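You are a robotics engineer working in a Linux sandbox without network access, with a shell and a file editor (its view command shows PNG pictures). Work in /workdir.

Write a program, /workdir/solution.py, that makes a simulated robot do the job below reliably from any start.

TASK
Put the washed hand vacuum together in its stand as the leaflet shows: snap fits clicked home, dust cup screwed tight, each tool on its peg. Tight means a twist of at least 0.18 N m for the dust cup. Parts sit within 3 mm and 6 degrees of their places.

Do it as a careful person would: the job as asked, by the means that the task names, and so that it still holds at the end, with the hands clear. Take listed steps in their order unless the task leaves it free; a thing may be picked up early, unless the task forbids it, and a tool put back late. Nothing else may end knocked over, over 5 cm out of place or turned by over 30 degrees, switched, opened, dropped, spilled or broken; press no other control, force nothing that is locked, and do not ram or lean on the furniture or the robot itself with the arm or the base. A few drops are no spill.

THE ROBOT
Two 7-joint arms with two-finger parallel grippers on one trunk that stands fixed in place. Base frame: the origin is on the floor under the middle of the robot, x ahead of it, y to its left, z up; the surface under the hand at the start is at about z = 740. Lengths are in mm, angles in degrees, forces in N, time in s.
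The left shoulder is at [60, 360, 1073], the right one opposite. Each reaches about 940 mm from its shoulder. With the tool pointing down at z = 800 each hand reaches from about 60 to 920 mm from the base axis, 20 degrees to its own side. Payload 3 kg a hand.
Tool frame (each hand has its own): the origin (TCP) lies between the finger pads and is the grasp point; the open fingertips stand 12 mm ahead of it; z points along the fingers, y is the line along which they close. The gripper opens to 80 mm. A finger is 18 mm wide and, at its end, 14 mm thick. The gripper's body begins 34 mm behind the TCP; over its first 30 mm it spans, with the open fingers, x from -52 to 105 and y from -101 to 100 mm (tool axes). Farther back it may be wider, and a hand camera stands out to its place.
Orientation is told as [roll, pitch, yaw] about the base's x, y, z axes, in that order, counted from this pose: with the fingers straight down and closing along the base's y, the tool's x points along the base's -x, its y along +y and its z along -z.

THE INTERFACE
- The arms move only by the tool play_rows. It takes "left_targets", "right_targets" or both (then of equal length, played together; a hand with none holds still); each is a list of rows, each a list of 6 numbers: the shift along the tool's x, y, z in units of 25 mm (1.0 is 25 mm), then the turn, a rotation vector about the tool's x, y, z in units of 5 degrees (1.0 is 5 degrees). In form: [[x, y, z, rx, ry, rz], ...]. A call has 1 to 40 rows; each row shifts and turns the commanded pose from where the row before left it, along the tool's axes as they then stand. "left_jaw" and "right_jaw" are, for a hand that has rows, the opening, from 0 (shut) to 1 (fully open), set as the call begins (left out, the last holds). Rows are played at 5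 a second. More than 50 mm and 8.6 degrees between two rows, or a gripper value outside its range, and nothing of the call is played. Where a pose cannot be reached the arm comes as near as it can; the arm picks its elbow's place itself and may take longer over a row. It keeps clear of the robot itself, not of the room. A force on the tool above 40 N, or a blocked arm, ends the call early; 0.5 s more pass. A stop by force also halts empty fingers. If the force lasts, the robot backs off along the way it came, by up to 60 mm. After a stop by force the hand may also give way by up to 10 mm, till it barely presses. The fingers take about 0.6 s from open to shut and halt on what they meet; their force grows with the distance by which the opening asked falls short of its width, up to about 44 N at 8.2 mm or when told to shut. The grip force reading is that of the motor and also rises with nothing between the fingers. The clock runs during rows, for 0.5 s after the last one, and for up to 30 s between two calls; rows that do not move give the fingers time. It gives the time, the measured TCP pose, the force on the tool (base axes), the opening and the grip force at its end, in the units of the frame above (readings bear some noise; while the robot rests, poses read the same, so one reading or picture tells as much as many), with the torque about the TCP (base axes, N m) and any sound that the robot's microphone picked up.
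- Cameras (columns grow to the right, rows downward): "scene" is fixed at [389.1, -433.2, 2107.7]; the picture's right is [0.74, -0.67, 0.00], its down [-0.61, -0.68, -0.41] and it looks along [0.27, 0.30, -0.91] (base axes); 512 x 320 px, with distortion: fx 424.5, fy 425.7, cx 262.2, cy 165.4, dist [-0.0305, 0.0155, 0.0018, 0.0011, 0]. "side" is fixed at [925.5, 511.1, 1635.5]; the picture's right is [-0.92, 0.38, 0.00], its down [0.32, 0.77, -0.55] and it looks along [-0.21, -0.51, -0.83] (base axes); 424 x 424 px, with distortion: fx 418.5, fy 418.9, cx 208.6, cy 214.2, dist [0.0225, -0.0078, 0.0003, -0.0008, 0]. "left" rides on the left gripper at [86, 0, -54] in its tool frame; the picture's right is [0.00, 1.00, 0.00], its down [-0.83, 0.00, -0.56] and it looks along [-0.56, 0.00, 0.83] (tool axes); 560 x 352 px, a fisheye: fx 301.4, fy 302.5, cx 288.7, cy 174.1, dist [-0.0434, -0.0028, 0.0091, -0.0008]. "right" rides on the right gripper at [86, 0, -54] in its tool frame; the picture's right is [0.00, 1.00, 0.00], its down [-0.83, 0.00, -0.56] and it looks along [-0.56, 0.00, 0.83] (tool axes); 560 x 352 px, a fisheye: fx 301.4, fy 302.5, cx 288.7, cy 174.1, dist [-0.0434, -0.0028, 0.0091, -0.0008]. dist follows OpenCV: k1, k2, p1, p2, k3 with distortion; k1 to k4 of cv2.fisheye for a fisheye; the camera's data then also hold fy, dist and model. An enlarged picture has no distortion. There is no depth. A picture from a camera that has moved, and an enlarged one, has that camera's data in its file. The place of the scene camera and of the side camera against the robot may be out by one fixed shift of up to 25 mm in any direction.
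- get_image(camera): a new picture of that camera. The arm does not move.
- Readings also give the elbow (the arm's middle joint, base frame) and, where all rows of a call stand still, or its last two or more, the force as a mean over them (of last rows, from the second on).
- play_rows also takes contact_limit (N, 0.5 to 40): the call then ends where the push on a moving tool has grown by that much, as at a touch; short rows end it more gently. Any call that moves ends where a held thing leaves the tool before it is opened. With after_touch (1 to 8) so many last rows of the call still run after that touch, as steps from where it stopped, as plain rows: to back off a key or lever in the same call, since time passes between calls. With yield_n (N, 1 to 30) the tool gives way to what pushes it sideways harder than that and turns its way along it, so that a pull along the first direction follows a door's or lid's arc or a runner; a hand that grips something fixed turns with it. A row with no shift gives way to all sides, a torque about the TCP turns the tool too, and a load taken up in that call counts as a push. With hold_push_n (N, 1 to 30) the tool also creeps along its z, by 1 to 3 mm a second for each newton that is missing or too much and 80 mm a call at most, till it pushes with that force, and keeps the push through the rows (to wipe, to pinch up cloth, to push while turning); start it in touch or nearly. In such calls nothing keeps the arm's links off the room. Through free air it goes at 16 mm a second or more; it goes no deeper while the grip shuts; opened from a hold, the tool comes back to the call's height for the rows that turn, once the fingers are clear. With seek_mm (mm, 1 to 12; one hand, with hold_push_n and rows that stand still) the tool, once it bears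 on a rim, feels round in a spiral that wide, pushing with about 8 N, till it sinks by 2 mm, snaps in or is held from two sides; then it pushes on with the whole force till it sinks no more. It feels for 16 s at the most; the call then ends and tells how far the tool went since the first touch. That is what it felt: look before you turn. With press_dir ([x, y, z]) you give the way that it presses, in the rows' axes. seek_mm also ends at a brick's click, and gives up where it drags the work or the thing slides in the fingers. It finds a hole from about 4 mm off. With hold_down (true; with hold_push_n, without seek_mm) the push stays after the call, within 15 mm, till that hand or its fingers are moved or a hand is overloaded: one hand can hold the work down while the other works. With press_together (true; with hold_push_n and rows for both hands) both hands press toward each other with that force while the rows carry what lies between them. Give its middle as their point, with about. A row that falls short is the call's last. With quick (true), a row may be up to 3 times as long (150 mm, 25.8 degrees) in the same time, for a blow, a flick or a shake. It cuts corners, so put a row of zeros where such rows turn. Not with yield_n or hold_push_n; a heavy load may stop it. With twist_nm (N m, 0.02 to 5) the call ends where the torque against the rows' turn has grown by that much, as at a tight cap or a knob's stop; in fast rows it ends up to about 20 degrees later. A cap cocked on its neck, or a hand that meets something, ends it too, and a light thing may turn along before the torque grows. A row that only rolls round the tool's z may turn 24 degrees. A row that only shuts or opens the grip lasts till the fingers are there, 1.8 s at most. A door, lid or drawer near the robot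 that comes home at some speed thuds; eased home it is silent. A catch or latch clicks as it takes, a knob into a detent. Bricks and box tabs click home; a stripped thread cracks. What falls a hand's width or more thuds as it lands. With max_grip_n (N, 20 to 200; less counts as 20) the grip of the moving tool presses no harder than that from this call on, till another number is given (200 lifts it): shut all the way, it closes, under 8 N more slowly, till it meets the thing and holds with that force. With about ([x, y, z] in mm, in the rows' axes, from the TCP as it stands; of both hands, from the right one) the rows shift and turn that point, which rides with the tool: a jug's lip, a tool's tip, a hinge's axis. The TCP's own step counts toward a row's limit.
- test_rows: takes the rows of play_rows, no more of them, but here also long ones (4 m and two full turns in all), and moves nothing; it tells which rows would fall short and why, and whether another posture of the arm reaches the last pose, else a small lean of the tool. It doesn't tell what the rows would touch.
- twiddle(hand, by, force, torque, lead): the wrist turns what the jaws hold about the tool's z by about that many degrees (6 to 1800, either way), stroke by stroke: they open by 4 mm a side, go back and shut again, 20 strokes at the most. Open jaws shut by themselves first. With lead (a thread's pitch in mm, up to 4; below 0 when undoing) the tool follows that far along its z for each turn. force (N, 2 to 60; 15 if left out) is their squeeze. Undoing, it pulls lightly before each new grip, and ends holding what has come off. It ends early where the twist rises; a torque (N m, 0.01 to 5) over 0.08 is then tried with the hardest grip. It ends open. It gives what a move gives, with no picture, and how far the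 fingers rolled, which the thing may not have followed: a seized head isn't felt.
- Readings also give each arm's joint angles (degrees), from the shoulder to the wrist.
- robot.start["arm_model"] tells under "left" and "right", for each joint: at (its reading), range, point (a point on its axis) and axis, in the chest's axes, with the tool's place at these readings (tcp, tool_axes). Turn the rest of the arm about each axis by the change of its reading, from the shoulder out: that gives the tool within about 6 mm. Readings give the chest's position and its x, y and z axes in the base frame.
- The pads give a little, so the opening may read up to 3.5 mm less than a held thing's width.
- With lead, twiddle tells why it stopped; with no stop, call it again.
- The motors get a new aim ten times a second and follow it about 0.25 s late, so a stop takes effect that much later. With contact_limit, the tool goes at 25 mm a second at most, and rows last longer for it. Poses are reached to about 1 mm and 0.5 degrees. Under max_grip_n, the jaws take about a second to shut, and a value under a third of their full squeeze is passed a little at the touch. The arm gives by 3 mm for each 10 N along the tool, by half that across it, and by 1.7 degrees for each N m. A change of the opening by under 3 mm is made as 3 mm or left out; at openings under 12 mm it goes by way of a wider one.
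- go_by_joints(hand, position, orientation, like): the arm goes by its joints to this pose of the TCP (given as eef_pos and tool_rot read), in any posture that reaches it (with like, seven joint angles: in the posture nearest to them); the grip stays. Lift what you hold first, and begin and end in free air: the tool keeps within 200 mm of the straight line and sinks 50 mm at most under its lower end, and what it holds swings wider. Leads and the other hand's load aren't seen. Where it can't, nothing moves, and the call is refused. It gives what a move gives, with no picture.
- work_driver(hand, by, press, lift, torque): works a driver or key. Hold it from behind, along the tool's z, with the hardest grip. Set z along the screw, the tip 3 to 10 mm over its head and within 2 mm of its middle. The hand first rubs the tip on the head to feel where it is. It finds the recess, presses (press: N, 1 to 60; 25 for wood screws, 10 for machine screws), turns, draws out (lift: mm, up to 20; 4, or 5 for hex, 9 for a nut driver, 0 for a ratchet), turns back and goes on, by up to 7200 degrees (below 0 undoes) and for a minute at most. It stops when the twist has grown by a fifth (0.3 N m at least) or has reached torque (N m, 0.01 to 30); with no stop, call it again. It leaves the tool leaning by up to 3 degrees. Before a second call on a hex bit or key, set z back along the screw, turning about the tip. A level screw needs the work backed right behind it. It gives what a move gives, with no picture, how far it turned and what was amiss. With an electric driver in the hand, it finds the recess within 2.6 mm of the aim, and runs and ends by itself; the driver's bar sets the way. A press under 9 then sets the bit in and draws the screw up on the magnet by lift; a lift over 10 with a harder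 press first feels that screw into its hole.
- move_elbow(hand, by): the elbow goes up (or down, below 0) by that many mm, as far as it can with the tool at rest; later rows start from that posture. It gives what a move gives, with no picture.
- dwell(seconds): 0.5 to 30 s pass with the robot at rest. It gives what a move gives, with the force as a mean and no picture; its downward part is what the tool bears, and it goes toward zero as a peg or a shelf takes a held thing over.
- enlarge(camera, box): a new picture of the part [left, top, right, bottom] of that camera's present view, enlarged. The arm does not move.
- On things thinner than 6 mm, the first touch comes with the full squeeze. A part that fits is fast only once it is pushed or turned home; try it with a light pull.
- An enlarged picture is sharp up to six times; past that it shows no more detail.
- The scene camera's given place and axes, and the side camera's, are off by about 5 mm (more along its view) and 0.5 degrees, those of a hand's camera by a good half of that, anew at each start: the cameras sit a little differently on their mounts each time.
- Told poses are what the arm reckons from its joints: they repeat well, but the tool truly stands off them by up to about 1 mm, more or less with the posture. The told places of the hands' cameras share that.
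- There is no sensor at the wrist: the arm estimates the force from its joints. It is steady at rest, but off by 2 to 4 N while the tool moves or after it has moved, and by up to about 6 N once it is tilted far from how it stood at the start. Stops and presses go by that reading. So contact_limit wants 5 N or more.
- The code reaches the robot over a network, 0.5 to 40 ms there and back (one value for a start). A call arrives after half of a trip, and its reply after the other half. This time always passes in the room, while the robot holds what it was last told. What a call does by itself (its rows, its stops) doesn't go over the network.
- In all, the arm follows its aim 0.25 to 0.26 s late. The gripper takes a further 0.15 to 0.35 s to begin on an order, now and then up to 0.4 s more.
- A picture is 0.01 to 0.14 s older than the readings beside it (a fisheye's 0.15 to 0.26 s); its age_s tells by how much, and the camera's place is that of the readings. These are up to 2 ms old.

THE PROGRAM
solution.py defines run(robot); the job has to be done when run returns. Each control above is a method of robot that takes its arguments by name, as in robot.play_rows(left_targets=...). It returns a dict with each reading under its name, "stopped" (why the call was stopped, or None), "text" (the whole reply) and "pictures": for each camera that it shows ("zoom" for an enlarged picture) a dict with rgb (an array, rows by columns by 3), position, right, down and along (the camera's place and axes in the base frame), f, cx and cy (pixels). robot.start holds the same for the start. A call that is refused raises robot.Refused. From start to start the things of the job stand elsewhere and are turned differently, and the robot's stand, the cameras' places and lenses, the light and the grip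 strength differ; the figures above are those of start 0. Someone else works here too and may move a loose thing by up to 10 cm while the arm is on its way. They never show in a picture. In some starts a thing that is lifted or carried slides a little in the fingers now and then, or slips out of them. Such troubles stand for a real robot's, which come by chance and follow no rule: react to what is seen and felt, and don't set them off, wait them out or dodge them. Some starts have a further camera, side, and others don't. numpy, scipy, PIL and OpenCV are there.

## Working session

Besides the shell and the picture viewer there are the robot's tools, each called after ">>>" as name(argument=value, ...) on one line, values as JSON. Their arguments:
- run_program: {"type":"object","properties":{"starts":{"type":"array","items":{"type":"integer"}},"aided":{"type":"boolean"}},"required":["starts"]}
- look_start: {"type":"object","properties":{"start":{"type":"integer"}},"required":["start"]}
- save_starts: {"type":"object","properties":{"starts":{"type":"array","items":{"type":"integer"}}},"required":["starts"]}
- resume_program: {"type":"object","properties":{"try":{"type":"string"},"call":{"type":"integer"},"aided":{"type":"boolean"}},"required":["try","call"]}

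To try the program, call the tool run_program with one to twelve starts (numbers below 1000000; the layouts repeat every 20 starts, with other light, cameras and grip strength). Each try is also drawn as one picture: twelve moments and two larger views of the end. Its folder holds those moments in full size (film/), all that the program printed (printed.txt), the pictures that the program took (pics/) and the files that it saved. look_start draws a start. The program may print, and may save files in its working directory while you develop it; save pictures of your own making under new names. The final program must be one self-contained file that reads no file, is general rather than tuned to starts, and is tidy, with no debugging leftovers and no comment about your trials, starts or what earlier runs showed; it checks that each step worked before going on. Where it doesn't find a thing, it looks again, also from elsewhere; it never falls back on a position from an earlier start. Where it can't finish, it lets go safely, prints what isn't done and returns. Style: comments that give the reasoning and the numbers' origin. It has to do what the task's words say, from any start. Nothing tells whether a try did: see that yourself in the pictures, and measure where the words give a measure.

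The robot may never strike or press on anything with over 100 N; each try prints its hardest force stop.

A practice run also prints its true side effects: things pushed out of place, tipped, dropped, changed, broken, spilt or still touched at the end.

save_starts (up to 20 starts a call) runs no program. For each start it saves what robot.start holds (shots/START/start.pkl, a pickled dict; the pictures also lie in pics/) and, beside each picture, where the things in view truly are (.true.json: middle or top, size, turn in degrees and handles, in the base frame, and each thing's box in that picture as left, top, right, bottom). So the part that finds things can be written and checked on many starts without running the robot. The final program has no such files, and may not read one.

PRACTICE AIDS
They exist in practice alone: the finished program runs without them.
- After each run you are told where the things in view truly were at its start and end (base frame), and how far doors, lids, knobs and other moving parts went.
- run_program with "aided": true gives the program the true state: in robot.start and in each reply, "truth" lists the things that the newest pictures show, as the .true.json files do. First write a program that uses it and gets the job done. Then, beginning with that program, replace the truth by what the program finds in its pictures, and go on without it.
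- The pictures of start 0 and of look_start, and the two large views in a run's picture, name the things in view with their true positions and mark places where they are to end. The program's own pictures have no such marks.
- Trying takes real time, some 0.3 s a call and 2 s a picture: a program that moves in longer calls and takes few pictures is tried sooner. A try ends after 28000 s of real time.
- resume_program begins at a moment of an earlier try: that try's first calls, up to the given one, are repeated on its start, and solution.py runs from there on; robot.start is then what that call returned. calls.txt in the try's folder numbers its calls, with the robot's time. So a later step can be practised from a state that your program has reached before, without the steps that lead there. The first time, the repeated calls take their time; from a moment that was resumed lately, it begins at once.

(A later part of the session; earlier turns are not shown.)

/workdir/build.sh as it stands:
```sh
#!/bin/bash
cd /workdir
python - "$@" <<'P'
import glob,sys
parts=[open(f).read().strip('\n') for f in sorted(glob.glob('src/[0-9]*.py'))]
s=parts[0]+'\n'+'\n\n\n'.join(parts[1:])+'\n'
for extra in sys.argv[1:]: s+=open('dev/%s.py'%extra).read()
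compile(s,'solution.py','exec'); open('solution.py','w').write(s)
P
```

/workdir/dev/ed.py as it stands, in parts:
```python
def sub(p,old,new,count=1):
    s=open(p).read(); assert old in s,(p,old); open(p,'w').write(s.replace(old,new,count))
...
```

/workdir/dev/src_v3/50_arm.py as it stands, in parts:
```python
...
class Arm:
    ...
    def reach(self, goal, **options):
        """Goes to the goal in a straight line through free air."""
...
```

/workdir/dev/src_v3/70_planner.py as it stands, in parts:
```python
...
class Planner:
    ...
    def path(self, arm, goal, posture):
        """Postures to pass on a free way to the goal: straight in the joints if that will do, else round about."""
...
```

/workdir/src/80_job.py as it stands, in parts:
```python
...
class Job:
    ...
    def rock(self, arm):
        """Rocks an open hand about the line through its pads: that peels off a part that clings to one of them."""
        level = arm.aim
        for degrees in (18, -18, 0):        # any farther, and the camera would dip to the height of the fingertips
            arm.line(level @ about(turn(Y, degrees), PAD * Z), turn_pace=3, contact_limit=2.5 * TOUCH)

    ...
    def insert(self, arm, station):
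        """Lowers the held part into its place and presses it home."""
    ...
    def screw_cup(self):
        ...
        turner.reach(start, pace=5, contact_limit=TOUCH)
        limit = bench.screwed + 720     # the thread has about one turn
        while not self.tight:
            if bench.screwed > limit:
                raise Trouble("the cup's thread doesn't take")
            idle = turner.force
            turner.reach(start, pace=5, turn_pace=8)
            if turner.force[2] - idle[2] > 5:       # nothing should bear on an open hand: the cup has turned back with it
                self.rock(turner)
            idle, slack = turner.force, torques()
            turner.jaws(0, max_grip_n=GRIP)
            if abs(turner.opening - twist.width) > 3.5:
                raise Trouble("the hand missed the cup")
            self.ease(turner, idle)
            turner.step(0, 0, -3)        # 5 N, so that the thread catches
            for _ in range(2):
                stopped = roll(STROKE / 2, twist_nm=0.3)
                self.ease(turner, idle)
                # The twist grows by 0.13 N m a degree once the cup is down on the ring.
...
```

```bash
cd /workdir; cat > /tmp/e.py <<'E'
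import sys; sys.path.insert(0,'dev')
from ed import *
sub(J,'''                self.rock(turner)
''','''                self.rock(turner)
                turner.reach(start, pace=5)
''')
E
python /tmp/e.py; cat src/10_geometry.py | head -30; sed -n 60,199p src/60_bench.py; cat src/35_finder.py
```

```text
import copy
import functools
import itertools
import math
from collections import Counter, defaultdict, namedtuple

import cv2
import numpy as np
from scipy.ndimage import minimum_filter
from scipy.spatial.transform import Rotation


class Trouble(Exception):
    """A step didn't go as it should. The job then looks round afresh and tries again."""


# ======================================================================================
# Poses: 4 x 4 matrices, lengths in mm, angles in degrees
# ======================================================================================

X, Y, Z = np.eye(3)


def unit(v):
    return v / np.maximum(np.linalg.norm(v, axis=-1, keepdims=True), 1e-9)


def pose(axes=np.eye(3), at=(0, 0, 0)):
    T = np.eye(4)
    T[:3, :3], T[:3, 3] = axes, at

    def rate(self, thing, views, reaches=(4, 2.5, 1.5), slack=None):
        """Fits a thing to plain views, and tells how well its edges and its colours are borne out."""
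        others = self.others(thing)
        edges, = fit([thing], views, [slack or resting_slack(thing, 3)], others, reaches)
        return edges * colour_match(thing, views, others) * min(1, 0.4 + 0.2 * len(views))

    def credit(self, thing):
        """A find counts for half each time that a close look has missed it there, and if it is far from where the part fell."""
        doubts = sum(t.name == thing.name and np.linalg.norm(t.centre - thing.centre) < 12 and angle(t.axis, thing.axis) < 30
                     for t in self.refuted)
        return 0.5 ** (doubts + (not self.likely_at(thing.name, thing.centre)))

    def refute(self, thing):
        """Notes that a close look didn't show a thing where the map has it."""
        if thing.name in self.loose():
            self.refuted.append(self.things.pop(thing.name))
        elif thing.name in self.seated:
            self.suspects.add(thing.name)

    def picked_up(self, name):
        """Takes a part off the map, with all that was learnt about where it isn't: it may end up anywhere now."""
        del self.things[name]
        self.refuted = [thing for thing in self.refuted if thing.name != name]
        self.lost.pop(name, None)
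        self.begun = True

    def likely_at(self, name, spots):
        """Which of the spots are near where the part fell or, if it never did, in the work area."""
        if name in self.lost:
            return np.linalg.norm((spots - self.lost[name])[..., :2], axis=-1) < 250
        return in_work_area(spots)

    def find_supports(self, views):
        """Puts the stand, the two trays and the leaflet on the map; tells whether the stand was found."""
        plans, found = [Plan(view, 12) for view in views], {}

        def search(name, keys, poses, **options):
            rated = [(self.rate(t, best_views(t, views, 6), (12, 7, 4, 2.5), (8, 8, 0.01, 0.01, 0.01, 4)), t)
                     for t in candidates(name, poses, plans, 2 + 2 * len(keys), **options)]
            for rating, thing in sorted(rated, key=lambda item: -item[0]):
                if keys and rating > self.FOUND and all(np.linalg.norm(thing.centre - t.centre) > 150 for t in found.values()):
                    found[keys.pop(0)] = thing

        search("stand", ["stand"], all_headings(SHAPES["stand"], [np.eye(4)], 12))
        if "stand" not in found:
            return False
        search("tray", ["first tray", "second tray"], all_headings(SHAPES["tray"], [np.eye(4)], 12))
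        # The leaflet faces the robot from behind the stand.
        middle = found["stand"].centre
        search("leaflet", ["leaflet"], [turn(Z, degrees) @ LEAFLET_LEAN for degrees in range(-120, -59, 5)],
               possible=lambda spots: (np.abs(spots[..., 0] - middle[0] - 175) < 70) & (np.abs(spots[..., 1] - middle[1]) < 160))
        # Close looks have placed the stand better than these views can, unless it has moved since.
        if self.seated and max(apart(found["stand"].T, self.things["stand"].T)) < 4:
            del found["stand"]
        self.things.update(found)
        for name in PARTS:      # what is in the stand goes with it
            if name in self.seated and "stand" in found:
                self.things[name].T = self.seat(name)
        return True

    def before_leaflet(self, spots):
        """The leaflet shows pictures of the parts, so nothing under or behind it counts."""
        if "leaflet" not in self.things:
            return np.ones(spots.shape[:-1], bool)
        across, up, _ = np.moveaxis(apply(inverse(self.things["leaflet"].T), spots), -1, 0)
        return (np.abs(across) > 215) | (up < -4)

    def forget_moved(self, views):
        """Takes off the map the loose parts that the views don't show well where it has them, or that are on the vacuum."""
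        for name in self.loose():
            thing, wanted = self.things[name], min(self.LIKELY, 0.8 * self.ratings.get(name, 1))
            if thing.foot > OVERHEAD - 60 or self.rate(thing, best_views(thing, views)) < wanted:
                del self.things[name]

    def find_parts(self, names, views):
        """Searches the views for these parts and maps those that it finds. Gives the finds that want a close look."""
        plans, rated, doubtful = [Plan(view, 4) for view in views if names], [], []
        for name in names:
            standing, *fallen = SHAPES[name].rests()[:2 if name in SOFT else None]
            count = 5 + sum(t.name == name for t in self.refuted)
            # Each search is slower and less likely to be wanted than the one before, so it is made only if need be.
            searches = [(True, [standing]), (True, fallen)]
            if name in self.lost:
                searches += [(True, SHAPES[name].slants()), (False, [standing]), (False, fallen)]
            for near, some in searches:
                if not any(rating * self.credit(thing) > self.LIKELY and thing.name == name for rating, thing in rated):
                    finds = candidates(name, all_headings(SHAPES[name], some, 4), plans, count, self.supports(),
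                                       lambda spots: self.before_leaflet(spots) & (self.likely_at(name, spots) == near))
                    rated += [(self.rate(t, best_views(t, views)), t) for t in finds]
        # The best ratings go first, and no two things can be in the same place.
        for rating, thing in sorted(rated, key=lambda item: -item[0] * self.credit(item[1])):
            taken = [t for t in self.things.values() if t.name in PARTS]
            if rating > self.FOUND and thing.name not in self.things and not any(
                    t.distance(thing.skin).min() < -3 or np.linalg.norm(t.centre - thing.centre) < 15 for t in taken):
                self.things[thing.name], self.ratings[thing.name] = thing, rating
                if rating * self.credit(thing) < self.SURE:
                    doubtful.append(thing.name)
        ring = "ring" in names and "ring" not in self.lost and self.things.get("ring")
        if ring and ring.foot > surface_under(ring.centre, self.supports()) + BOSS_SEAT / 2:
            self.things["boss"] = Thing("boss", raised(ring.T, -BOSS_SEAT))
        return doubtful

    def calibrate(self, views, reaches):
        """Finds how the hand cameras truly sit, from things whose sizes and heights are known.

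        That takes the full trays: with fewer things in view, the result would only get worse.
        """
        if self.begun:
            return
        things = [t for t in self.things.values() if t.name != "boss" and t.axis[2] > 0.999]
        slack = [(3, 3, 0.01, 0.01, 0.01, 0.01 if t.shape.round else 2) for t in things]
        fit(things, views, slack, reaches=reaches, mounts=list(dict.fromkeys(view.mount for view in views)))

    def settle(self):
        """Pictures tell the height of a lying part to a few mm only; what it rests on tells it better."""
        for thing in (self.things[name] for name in self.loose()):
            if abs(thing.axis[2]) < 0.99:
                points = apply(thing.T, thing.shape.edge_at)
                gap = min((points[:, 2] - surface_under(points, self.supports())).min(),
                          *(np.min(t.distance(points)) for t in self.supports()))
                if abs(gap) < 3:
                    thing.T = raised(thing.T, -gap)
                thing.T = raised(thing.T, max(surface_under(points, self.supports()).min() - thing.foot, 0))

    def free_spots(self, name, radius):
        """Places where a part can be left for a while: the trays and the table before the stand; for the ring, its boss."""
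        if name == "ring":      # it is let go just above: a finger that rested on the boss would drag the tray as it opens
            return [thing.T[:3, 3] + (thing.shape.height + 2) * Z for thing in self.things.values() if thing.name == "boss"]
        stand = self.things["stand"].T
        before = -stand[:3, 1] * np.sign(stand[0, 1])
        spots = [stand[:3, 3] + np.clip(95 + radius, 125, APRON) * before + along * stand[:3, 0] for along in (0, -70, 70, 130)]
        spots += [apply(t.T, np.array([x, y, 0.0])) for t in self.supports() if t.name == "tray"
                  for x in (-60, 0, 60) for y in (-85, -30, 30, 85)]
        spots = np.array([(*spot[:2], surface_under(spot, self.supports())) for spot in spots])
        room = np.array([min(t.distance(spot + (0, 0, 14)) for t in self.things.values() if t.name not in (name, "tray"))
                         for spot in spots])
        # Room for a finger beside the part; the roomiest of the near places first.
        order = np.argsort(np.linalg.norm(spots - stand[:3, 3], axis=1) - 3 * np.minimum(room, 70))
        return [spots[k] for k in order if room[k] > radius + 22]
# ======================================================================================
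# Finding things anywhere on the table
# ======================================================================================

class Plan:
    """A view redrawn as if its camera looked straight down.

    In such a picture, moving a thing over the table shifts each of its points in proportion, so a
    whole grid of places can be tried at once. Its layers hold the evidence (below zero: against) for
    edges in 8 directions and for each paint; where the view shows nothing they are zero.
    """
    HALF = 420      # mm round the spot under the camera; farther out the view is too slanted

    def __init__(self, view, step):
        self.view, self.eye, self.cell = view, view.eye, step / 3
        marks = np.arange(-self.HALF, self.HALF, self.cell)
        self.size = len(marks)
        spots = np.dstack(np.broadcast_arrays(self.eye[0] + marks[:, None], self.eye[1] + marks, TABLE_Z)).astype(np.float32)
        uv = view.pixels(spots).astype(np.float32)
        shown = view.shows(spots[::3, ::3].reshape(-1, 3)).reshape(spots[::3, ::3].shape[:2])
        shown = cv2.erode(cv2.resize(shown.astype(np.uint8), uv.shape[:2]), np.ones((5, 5)), borderValue=0)
        dx, dy = np.gradient(view.tones(uv, 1.0 if self.cell < 2 else 2.0), axis=(0, 1))
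        xx, xy, yy = ((a * b).mean(2) for a, b in ((dx, dx), (dx, dy), (dy, dy)))
        # Strong edges saturate, and a step counts for less where there are steps all round it.
        level = xx + yy + cv2.GaussianBlur(xx + yy, (0, 0), 3) / 2 + 1.5 ** 2
        self.layers = np.zeros((8 + len(PAINTS), self.size, self.size), np.int8)
        for k, direction in enumerate(np.arange(8) * np.pi / 8):      # of the edge; the step runs across it
            across = (yy - xx) * math.cos(2 * direction) - 2 * xy * math.sin(2 * direction)
            match = np.maximum(across, 0) ** 3 / (xx + yy + 1e-3) ** 2 / level
            self.layers[k] = 150 * cv2.GaussianBlur(cv2.dilate(match, np.ones((3, 3))), (0, 0), 0.8) - 45
        for k, paint in enumerate(view.paints(), 8):
            self.layers[k] = cv2.remap(paint, uv, None, cv2.INTER_NEAREST) - 55
        self.layers *= shown > 0

    def evidence(self, shape, T, offsets):
        """How well the shape fits at T, moved by each of the offsets in x (rows) and in y (columns)."""
        edges, skin = shape.sketch(apply(inverse(T), self.eye) - shape.middle)
        sight = apply(T, np.concatenate([shape.edge_at[edges], shape.skin[skin]])) - self.eye
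        tangent = shape.tangent[edges] @ T[:3, :3].T
        along = tangent[:, :2] - sight[:len(edges), :2] * (tangent[:, 2] / sight[:len(edges), 2])[:, None]
        layer = np.concatenate([np.round(np.arctan2(along[:, 1], along[:, 0]) * 8 / np.pi).astype(int) % 8,
                                8 + shape.skin_paint[skin]])
        zoom = ((TABLE_Z - self.eye[2]) / self.cell / sight[:, 2])[:, None, None]
        index = np.clip((sight[:, :2, None] + offsets) * zoom + self.HALF / self.cell + 0.5, 0, self.size - 1).astype(np.int32)
        rows = (layer[:, None].astype(np.int32) * self.size + index[:, 0]) * self.size
        return self.layers.take(rows[:, :, None] + index[:, 1, None, :]).sum(0, dtype=np.int32) / (100 * len(layer))


def surface_under(spots, supports):
    """Height of the table, of a tray's floor or of the stand's plate under these spots."""
    height = np.full(spots.shape[:-1], TABLE_Z, float)
    for support in supports:
        inside = support.distance(np.concatenate([spots[..., :2], np.full((*height.shape, 1), TABLE_Z + 3)], -1)) < 0
        height[inside] = TABLE_Z + FLOORS[support.name]
    return height


def all_headings(shape, rests, step):
    """The rests at headings so close that the thing's ends are never out by much more than `step`."""
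    poses = []
    for rest in rests:
        upright = abs(rest[2, 2]) > 0.999
        reach = shape.radius if upright else shape.bound
        count = 1 if upright and shape.round else 2 * math.ceil(math.pi * reach / (2.6 * step))
        poses += [turn(Z, 360 * k / count) @ rest for k in range(count)]
    return poses


def in_work_area(spots):
    low, high = np.transpose(WORK_AREA)
    return np.all((spots[..., :2] > low) & (spots[..., :2] < high), -1)


def candidates(name, poses, plans, count, supports=(), possible=in_work_area):
    """The likeliest places of a thing, from trying each of the poses on a grid over the table."""
    shape, step = SHAPES[name], 3 * plans[0].cell
    offsets = step * (np.arange(18) - 8.5)
    found = []
    for x, y in itertools.product(*(np.arange(low + 9 * step, high + 9 * step, 18 * step) for low, high in IN_REACH)):
        middle = np.array([x, y, TABLE_Z + 30.0])
        near = [p for p in plans if np.hypot(*(middle - p.eye)[:2]) < Plan.HALF - 80
                and p.view.within(p.view.pixels(middle), -30)]
        spots = np.dstack(np.broadcast_arrays(x + offsets[:, None], y + offsets))
        floor = surface_under(spots, supports)
        allowed = possible(np.dstack([spots, floor]))
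        levels = [(z, allowed & (floor == z)) for z in np.unique(floor[allowed])]
        if name == "ring":
            levels += [(z + BOSS_SEAT, there) for z, there in levels]
        for (z, there), T in itertools.product(levels if near else (), poses):
            score = sum(p.evidence(shape, shift(x, y, z) @ T, offsets) for p in near) / math.sqrt(len(near)) - 9 * ~there
            best = np.unravel_index(np.argmax(score), score.shape)
            found.append((score[best], Thing(name, shift(*spots[best], z) @ T)))
    kept = []
    for _, thing in sorted(found, key=lambda item: -item[0]):
        if all(np.linalg.norm(thing.centre - k.centre) > 4 * step or apart(thing.T, k.T)[1] > 50 for k in kept):
            kept.append(thing)
        if len(kept) == count:
            break
    return kept


def best_views(thing, views, count=4):
    """The nearest views that show the thing."""
    showing = [v for v in views if v.shows(thing.skin[:40]).mean() > (0.6 if thing.name in PARTS else 0.2)
               and np.linalg.norm(v.eye - thing.centre) < SIGHT + thing.shape.bound]
    return sorted(showing, key=lambda v: np.linalg.norm(v.eye - thing.centre))[:count]


def colour_match(thing, views, others):
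    matches = [np.zeros(1)]
    for view in views:
        index = thing.shape.skin_seen_from(apply(inverse(thing.T), view.eye))[:80]
        index = index[view.shows(apply(thing.T, thing.shape.skin[index]), [o for o in others if o is not thing])]
        u, v = np.round(view.pixels(apply(thing.T, thing.shape.skin[index]))).astype(int).T
        matches.append(view.paints()[thing.shape.skin_paint[index], v, u] / 100)
    return np.concatenate(matches).mean()


def plausible(thing, view, others):
    """A factor (0 to 1) on the share of edges that a close view bears out.

    The parts are alike in outline but not in colour: the right one matches by 0.2 even in the hand's
    shadow, a wrong one by about half of that. And a few edges prove nothing.
    """
    return min(colour_match(thing, [view], others) / 0.2, 1) * min(len(visible_edges(thing, view, others)) / 80, 1)


def wrong_end(thing, view, others):
    """The filter's two ends differ only in the hole. Tells whether the one in view belies the pose."""
    foot_in_view = apply(inverse(thing.T), view.eye)[2] < thing.shape.middle[2]
    disc = np.array([(r * math.cos(a), r * math.sin(a), 1) for r in range(2, 10) for a in np.arange(48) * np.pi / 24])
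    points = apply(thing.T, disc * (1, 1, 0 if foot_in_view else thing.shape.height))
    seen = view.shows(points, others)
    if seen.mean() < 0.5:
        raise Trouble("the filter's end is hidden")
    tones = view.tones(view.pixels(points[None, seen]), 2.0)[0].mean(1)
    # The shut end is evenly shaded to within 0.7 %. The hole upsets that by 3 % even in shadow.
    uneven = np.median(np.abs(tones - disc[seen] @ np.linalg.lstsq(disc[seen], tones, rcond=None)[0]))
    return (uneven > 1.5) != foot_in_view


def resting_slack(thing, mm):
    """What may be unknown about a thing that rests on something: mostly its place and its heading."""
    # What lies may lie across a rim. For the flat ring, only a close look can tell.
    if abs(thing.axis[2]) < 0.99 or thing.name == "ring" and mm <= 1:
        return mm, mm, mm ** 2 / 6 + 0.1, 2, 2, 3 * mm
    return mm, mm, 0.2, 0.1, 0.1, 0.01 if thing.shape.round else 120 * mm / max(thing.shape.radius, 20)
```

```bash
cd /workdir; cat src/30_views.py; sed -n 1,16p src/25_catalogue.py; ./build.sh; awk 'length>130' solution.py | wc -l; python -m pyflakes solution.py 2>&1 | head; grep -n -i "truth\|debug\|open(\|pickle\|imwrite\|trial\|start [0-9]" solution.py
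```

```text
# ======================================================================================
# Pictures, and fitting shapes to their edges
# ======================================================================================

SIGHT = 410.0       # farther off, a pixel of a plain view covers well over a millimetre, and the view is slanted
# The share of its edges that a thing must show in an enlarged view. Most parts show 0.55 to 0.9, and chance
# edges give up to 0.35. The soft parts have few and strong edges; the stand has many faint ones.
SEEN = defaultdict(lambda: 0.45, ring=0.55, foam=0.55, stand=0.3)


class Thing:
    def __init__(self, name, T, squeeze=0):
        self.name, self.shape, self.T = name, oval(name, squeeze) if squeeze else SHAPES[name], T

    @property
    def centre(self):
        return apply(self.T, self.shape.middle)

    @property
    def axis(self):
        return self.T[:3, 2]

    @property
    def skin(self):
        return apply(self.T, self.shape.skin)

    @property
    def foot(self):
        return apply(self.T, self.shape.edge_at)[:, 2].min()

    def distance(self, points):
        return self.shape.distance(apply(inverse(self.T), points))

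    def nudged(self, step, axes):
        """The pose after a small shift along these axes and a small turn about them, round the middle."""
        return about(nudge((step.reshape(2, 3) @ axes.T).ravel()), self.centre) @ self.T

    def end_for_end(self):
        """The thing the other way round, with its body in about the same place."""
        if abs(self.axis[2]) > 0.99:
            return Thing(self.name, self.T @ about(turn(X, 180), self.shape.middle))
        if all(abs(rest[2, 2] - self.axis[2]) > 0.2 for rest in self.shape.rests()):      # it is propped on something
            return Thing(self.name, self.T @ about(turn(X, 180), self.shape.belly))
        return Thing(self.name, about(turn(Z, 180), apply(self.T, self.shape.belly)) @ self.T)


class Mount:
    """What is learnt about a hand camera."""

    def __init__(self):
        self.T = np.eye(4)      # how far it truly sits off its told place
        self.whites = []        # how the table has looked in its pictures


class View:
    """A picture from a hand camera, with the pose and the opening of that hand."""

    def __init__(self, picture, mount, tool, opening):
        self.picture, self.mount, self.tool, self.opening = picture, mount, tool, opening
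        u, _, v = np.linalg.svd(np.c_[picture["right"], picture["down"], picture["along"]])
        self.told = pose(u @ v, picture["position"])
        self.rgb = np.asarray(picture["rgb"])
        self.kept = {}

    @property
    def T(self):
        return self.told @ self.mount.T

    @property
    def eye(self):
        return self.T[:3, 3]

    def pixels(self, points):
        p = self.picture
        x, y, z = np.moveaxis(apply(inverse(self.T).astype(points.dtype), points), -1, 0)
        if p.get("model") == "fisheye":
            r = np.hypot(x, y) + 1e-6
            theta = np.minimum(np.arctan2(r, z), 1.4)
            k, t2 = [float(v) for v in p["dist"]], theta * theta
            s = theta * (1 + t2 * (k[0] + t2 * (k[1] + t2 * (k[2] + t2 * k[3])))) / r
        else:
            s = 1 / np.maximum(z, 1e-3)
        return np.stack([p["f"] * x * s + p["cx"], p.get("fy", p["f"]) * y * s + p["cy"]], -1)

    def within(self, uv, border=3):
        rows, cols = self.rgb.shape[:2]
        u, v = uv[..., 0], uv[..., 1]
        return (u > border) & (u < cols - 1 - border) & (v > border) & (v < rows - 1 - border)

    def behind_hand(self, points):
        """Which points the hand's own fingers and body hide, with 1.5 mm to spare."""
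        back = inverse(self.tool)
        eye = apply(back, self.eye)
        ray = apply(back, points) - eye
        ray[np.abs(ray) < 1e-6] = 1e-6
        hidden = np.zeros(len(points), bool)
        for low, high in np.concatenate([finger_boxes(self.opening), BODY_BOXES[:1]]):
            a, b = (low - 1.5 - eye) / ray, (high + 1.5 - eye) / ray
            enter, leave = np.minimum(a, b).max(1), np.maximum(a, b).min(1)
            hidden |= (enter < leave) & (enter < 1) & (leave > 0)
        return hidden

    def shows(self, points, others=()):
        seen = self.within(self.pixels(points)) & ~self.behind_hand(points)
        for other in others:
            back = inverse(other.T)
            seen[seen] = ~other.shape.blocks(apply(back, points[seen]), apply(back, self.eye))
        return seen

    def tones(self, uv, blur):
        """The picture at these places, on a scale that lifts the dark tones, so that black parts keep their edges."""
        if blur not in self.kept:
            self.kept[blur] = cv2.GaussianBlur(1e4 * np.log(self.rgb.astype(np.float32) + 40), (0, 0), blur).astype(np.uint16)
        return cv2.remap(self.kept[blur], uv.astype(np.float32), None, cv2.INTER_LINEAR,
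                         borderMode=cv2.BORDER_REPLICATE) / np.float32(100)

    def paints(self):
        """For each paint, how well (0 to 100) each pixel matches it."""
        if "paints" not in self.kept:
            red, green, blue = np.moveaxis(np.log(cv2.GaussianBlur(self.rgb.astype(np.float32), (0, 0), 1) + 10), 2, 0)
            cues = np.dstack([(red + green + blue) / 3, red - green, blue - green])
            if self.picture.get("model") == "fisheye":      # an enlarged view may show no table; it goes by the plain ones
                spots = np.dstack(np.meshgrid(*(np.arange(*span, 15.0) for span in WORK_AREA), TABLE_Z)).reshape(-1, 3)
                u, v = self.pixels(spots[self.shows(spots)]).astype(int).T
                # The table is what isn't wood-coloured, and of that the brighter part.
                table = cues[v, u][cues[v, u, 1] - cues[v, u, 2] < 0.35]
                self.mount.whites.append(np.median(table[table[:, 0] >= np.percentile(table[:, 0], 40)], 0))
                cues -= self.mount.whites[-1]
            else:
                cues -= np.median(self.mount.whites, 0)
            misses = (np.min([np.sum(((cues - look[:3]) / look[[3, 4, 4]]) ** 2, 2)
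                              for look in np.float32(looks).reshape(-1, 5)], 0) for looks in PAINTS.values())
            self.kept["paints"] = np.array([np.round(100 * np.exp(-miss / 4)).astype(np.int8) for miss in misses])
        return self.kept["paints"]

    def edges_near(self, points, tangents, reach):
        """Looks across each model edge, `reach` mm to either side.

        Gives the direction in space in which it looked, and for 31 places along it the offset in mm
        and the strength (0 to 1) of the picture edge there.
        """
        uv = self.pixels(points)
        slopes = np.stack([self.pixels(points + 0.1 * e) - uv for e in np.eye(3)], 1) / 0.1
        along = unit(np.einsum("nk,nkj->nj", tangents, slopes))
        across = along[:, ::-1] * (1, -1)
        direction = np.einsum("nkj,nj->nk", slopes, across)
        scale = np.maximum(np.linalg.norm(direction, axis=1), 1e-3)         # pixels per mm
        step = max(0.5, reach * np.median(scale) / 15)
        blur = 1.0 if step < 1.4 else 2.0 if step < 2.8 else 4.0
        places = np.arange(-17, 18) * step
        line = uv[:, None] + places[:, None] * across[:, None]
        profile = sum(self.tones(line + aside * along[:, None], blur) for aside in (-2, 0, 2)) / 3
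        contrast = np.sqrt(np.mean((profile[:, 2:] - profile[:, :-2]) ** 2, 2)) / (2 * step) * 2.5 * math.hypot(blur, 1)
        left, middle, right = contrast[:, :-2], contrast[:, 1:-1], contrast[:, 2:]
        peak = (middle > left) & (middle >= right)
        fine = 0.5 * (left - right) / np.minimum(left + right - 2 * middle, -1e-6)
        offset = (places[2:-2] + np.clip(fine, -0.5, 0.5) * step) / scale[:, None]
        # A step of 8 on this scale is 8 % in brightness: plain to see, and well above the grain.
        return unit(direction), offset, np.where(peak, middle ** 2 / (middle ** 2 + 8.0 ** 2), 0)


def visible_edges(thing, view, others=()):
    index = thing.shape.edges_seen_from(apply(inverse(thing.T), view.eye))
    others = [o for o in others if o is not thing]
    return index[view.shows(apply(thing.T, thing.shape.edge_at[index]), others)]


def fit(things, views, slack, others=(), reaches=(3.0, 1.5, 0.8), mounts=(), axes=np.eye(3)):
    """Moves the things till their edges lie on those of the pictures.

    slack gives for each thing how far its pose may be out (mm along the three axes, then degrees
    about them). The places of the cameras in `mounts` are fitted too. Returns for each thing the
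    share of its visible edge points that found an edge within half of the last reach.
    """
    spread = np.concatenate([np.asarray(s, float) * (1, 1, 1, *[math.radians(1)] * 3) for s in slack]
                            + [MOUNT_SLACK] * len(mounts))
    moved = np.zeros(len(spread))
    found = [0.0] * len(things)
    for reach in reaches:
        blocks = []
        for (k, thing), view in itertools.product(enumerate(things), views):
            if np.linalg.norm(thing.centre - view.eye) > SIGHT + thing.shape.bound:
                continue
            index = visible_edges(thing, view, [*things, *others])
            if len(index) < 10:
                continue
            points = apply(thing.T, thing.shape.edge_at[index])
            direction, offset, strength = view.edges_near(points, thing.shape.tangent[index] @ thing.T[:3, :3].T, reach)
            slope = np.zeros((len(index), len(spread) // 6, 6))
            slope[:, k] = np.c_[direction @ axes, np.cross(points - thing.centre, direction) @ axes]
            if view.mount in mounts:
                own = view.T[:3, :3]
                slope[:, len(things) + mounts.index(view.mount)] = -np.c_[
                    direction @ own, np.cross(points - view.eye, direction) @ own]
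            blocks.append((slope.reshape(len(index), -1) * spread, offset, strength, np.full(len(index), k)))
        if not blocks:
            break
        slope, offset, strength, owner = (np.concatenate(column) for column in zip(*blocks))
        step = np.zeros(len(spread))        # in units of the slack, so that the prior is the identity
        for width in reach * np.array([0.6, 0.5, 0.4, 0.33, 0.27, 0.27]):
            miss = offset - (slope @ step)[:, None]
            vote = strength * np.exp(-0.5 * (miss / width) ** 2)
            share = vote / (vote.sum(1, keepdims=True) + 0.1)
            # Neighbouring points err together, so each counts as a measurement good to 1 mm only.
            weight = share.sum(1)
            step = np.linalg.solve(slope.T @ (slope * weight[:, None]) + np.eye(len(step)),
                                   slope.T @ np.sum(share * offset, 1) - moved)
        moved += step
        miss = offset - (slope @ step)[:, None]
        hit = np.max(strength * np.exp(-0.5 * (2 * miss / reach) ** 2), 1)
        changes = (step * spread).reshape(-1, 6)
        for k, thing in enumerate(things):
            thing.T = thing.nudged(changes[k], axes)
            found[k] = hit[owner == k].mean() if np.any(owner == k) else 0.0
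        for mount, change in zip(mounts, changes[len(things):]):
            mount.T = mount.T @ nudge(change)
    return found


def refit(thing, views, slack, others=(), axes=np.eye(3), starts=()):
    """Fits one thing with a wide search and with narrower ones, and keeps what the pictures bear out best.

    A wide search can lock onto neighbouring edges, such as stripes, pleats or mesh. So the narrower ones
    also set out from the poses in `starts`. Most often, though, the thing is just where it was thought:
    a result from elsewhere, or one beyond the slack, has to show more edges than chance would add.
    """
    others, guesses = [o for o in others if o is not thing], []
    searches = [(T, *width) for T in (thing.T, *starts) for width in ((1, (1.5, 0.8, 0.8)), (2, (3, 1.5, 0.8, 0.8)))]
    searches.append((thing.T, 5, (9, 5, 2.5, 1.3, 0.8)))
    least = len(searches)
    if thing.name == "ring":        # its edges lie so close that a fit can mix them up; it then shows less than 0.75 of them
        jolts = np.random.default_rng(0).normal(0, np.multiply(slack, (2, 2, 2, *[math.radians(6)] * 3)), (25, 6))
        searches += [(thing.nudged(jolt, axes), 5, (5, 2.5, 1.3, 0.8)) for jolt in jolts]
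    for T, scale, reaches in searches:
        if len(guesses) >= least and max(share for _, share, _ in guesses) > 0.75:
            break
        guess = copy.copy(thing)
        guess.T = T
        share, = fit([guess], views, [scale * np.array(slack)], others, reaches, axes=axes)
        move = np.r_[(guess.centre - thing.centre) @ axes, np.degrees(rotvec(guess.T[:3, :3] @ thing.T[:3, :3].T)) @ axes]
        handicap = 0.025 * (T is not thing.T) + 0.006 * np.linalg.norm(move / np.maximum(slack, 0.2))
        guesses.append((share - handicap, share, guess.T))
    _, share, thing.T = max(guesses, key=lambda guess: guess[0])
    return share
# ======================================================================================
# The things of the job
# ======================================================================================

# How each paint looks against the table top, which is the white card for every picture. The numbers
# are logarithms: brightness, red over green, blue over green, then the spread of brightness and of hue.
# The thin orange ring blurs with what is behind it, so it has two looks: over wood and over grey.
PAINTS = dict(
    black=(-1.3, 0.0, 0.02, 0.27, 0.08), dark=(-1.0, 0.0, 0.0, 0.45, 0.07), grey=(-0.52, -0.01, 0.03, 0.22, 0.06),
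    steel=(-0.45, 0.03, -0.01, 0.4, 0.07), striped=(-0.5, 0.03, -0.02, 0.35, 0.07), white=(-0.2, 0.02, -0.01, 0.28, 0.06),
    gold=(-0.75, 0.15, -0.4, 0.3, 0.13), wood=(-0.5, 0.2, -0.31, 0.3, 0.08), blue=(-1.0, -0.4, 0.45, 0.55, 0.18),
    teal=(-1.1, -0.5, 0.0, 0.3, 0.2), orange=((-0.8, 0.55, -0.52, 0.3, 0.13), (-0.7, 0.43, -0.22, 0.3, 0.075)))

# Outlines as (radius, height, paint), measured in enlarged pictures of the parts. Each part stands
# as it does in the finished vacuum, with its foot at height 0.
SOCKET_X = -95                                                      # along the stand, from its middle
0
python3.13: No module named pyflakes
```

```bash
cd /workdir; ./build.sh; cp solution.py dev/final_v4.py; rm -rf dev/src_v4; cp -r src dev/src_v4; md5sum solution.py; tail -22 solution.py; df -h /workdir | tail -1
```

```text
03dbb4216f116c515815bb9b1f567610  solution.py
            self.park(arm)
        if self.bench.due():
            raise Trouble("something has come off again")


def run(robot):
    job, setbacks = Job(robot), Counter()
    while True:
        try:
            job.work()
            break
        except Exception as trouble:        # whatever it was, the hands must not be left in the work
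            print(trouble)
            if not job.recover():
                break
        name = job.bench.due()
        setbacks[name] += 1
        if setbacks[name] == TRIES:
            if name not in PEG_X:
                break
            job.bench.wanted.remove(name)       # the other tools don't depend on this one
    print("Not done: " + "; ".join(job.undone()) if job.undone() else "The vacuum is put together.")
/dev/vda        252G   16G   66G  19% /
```

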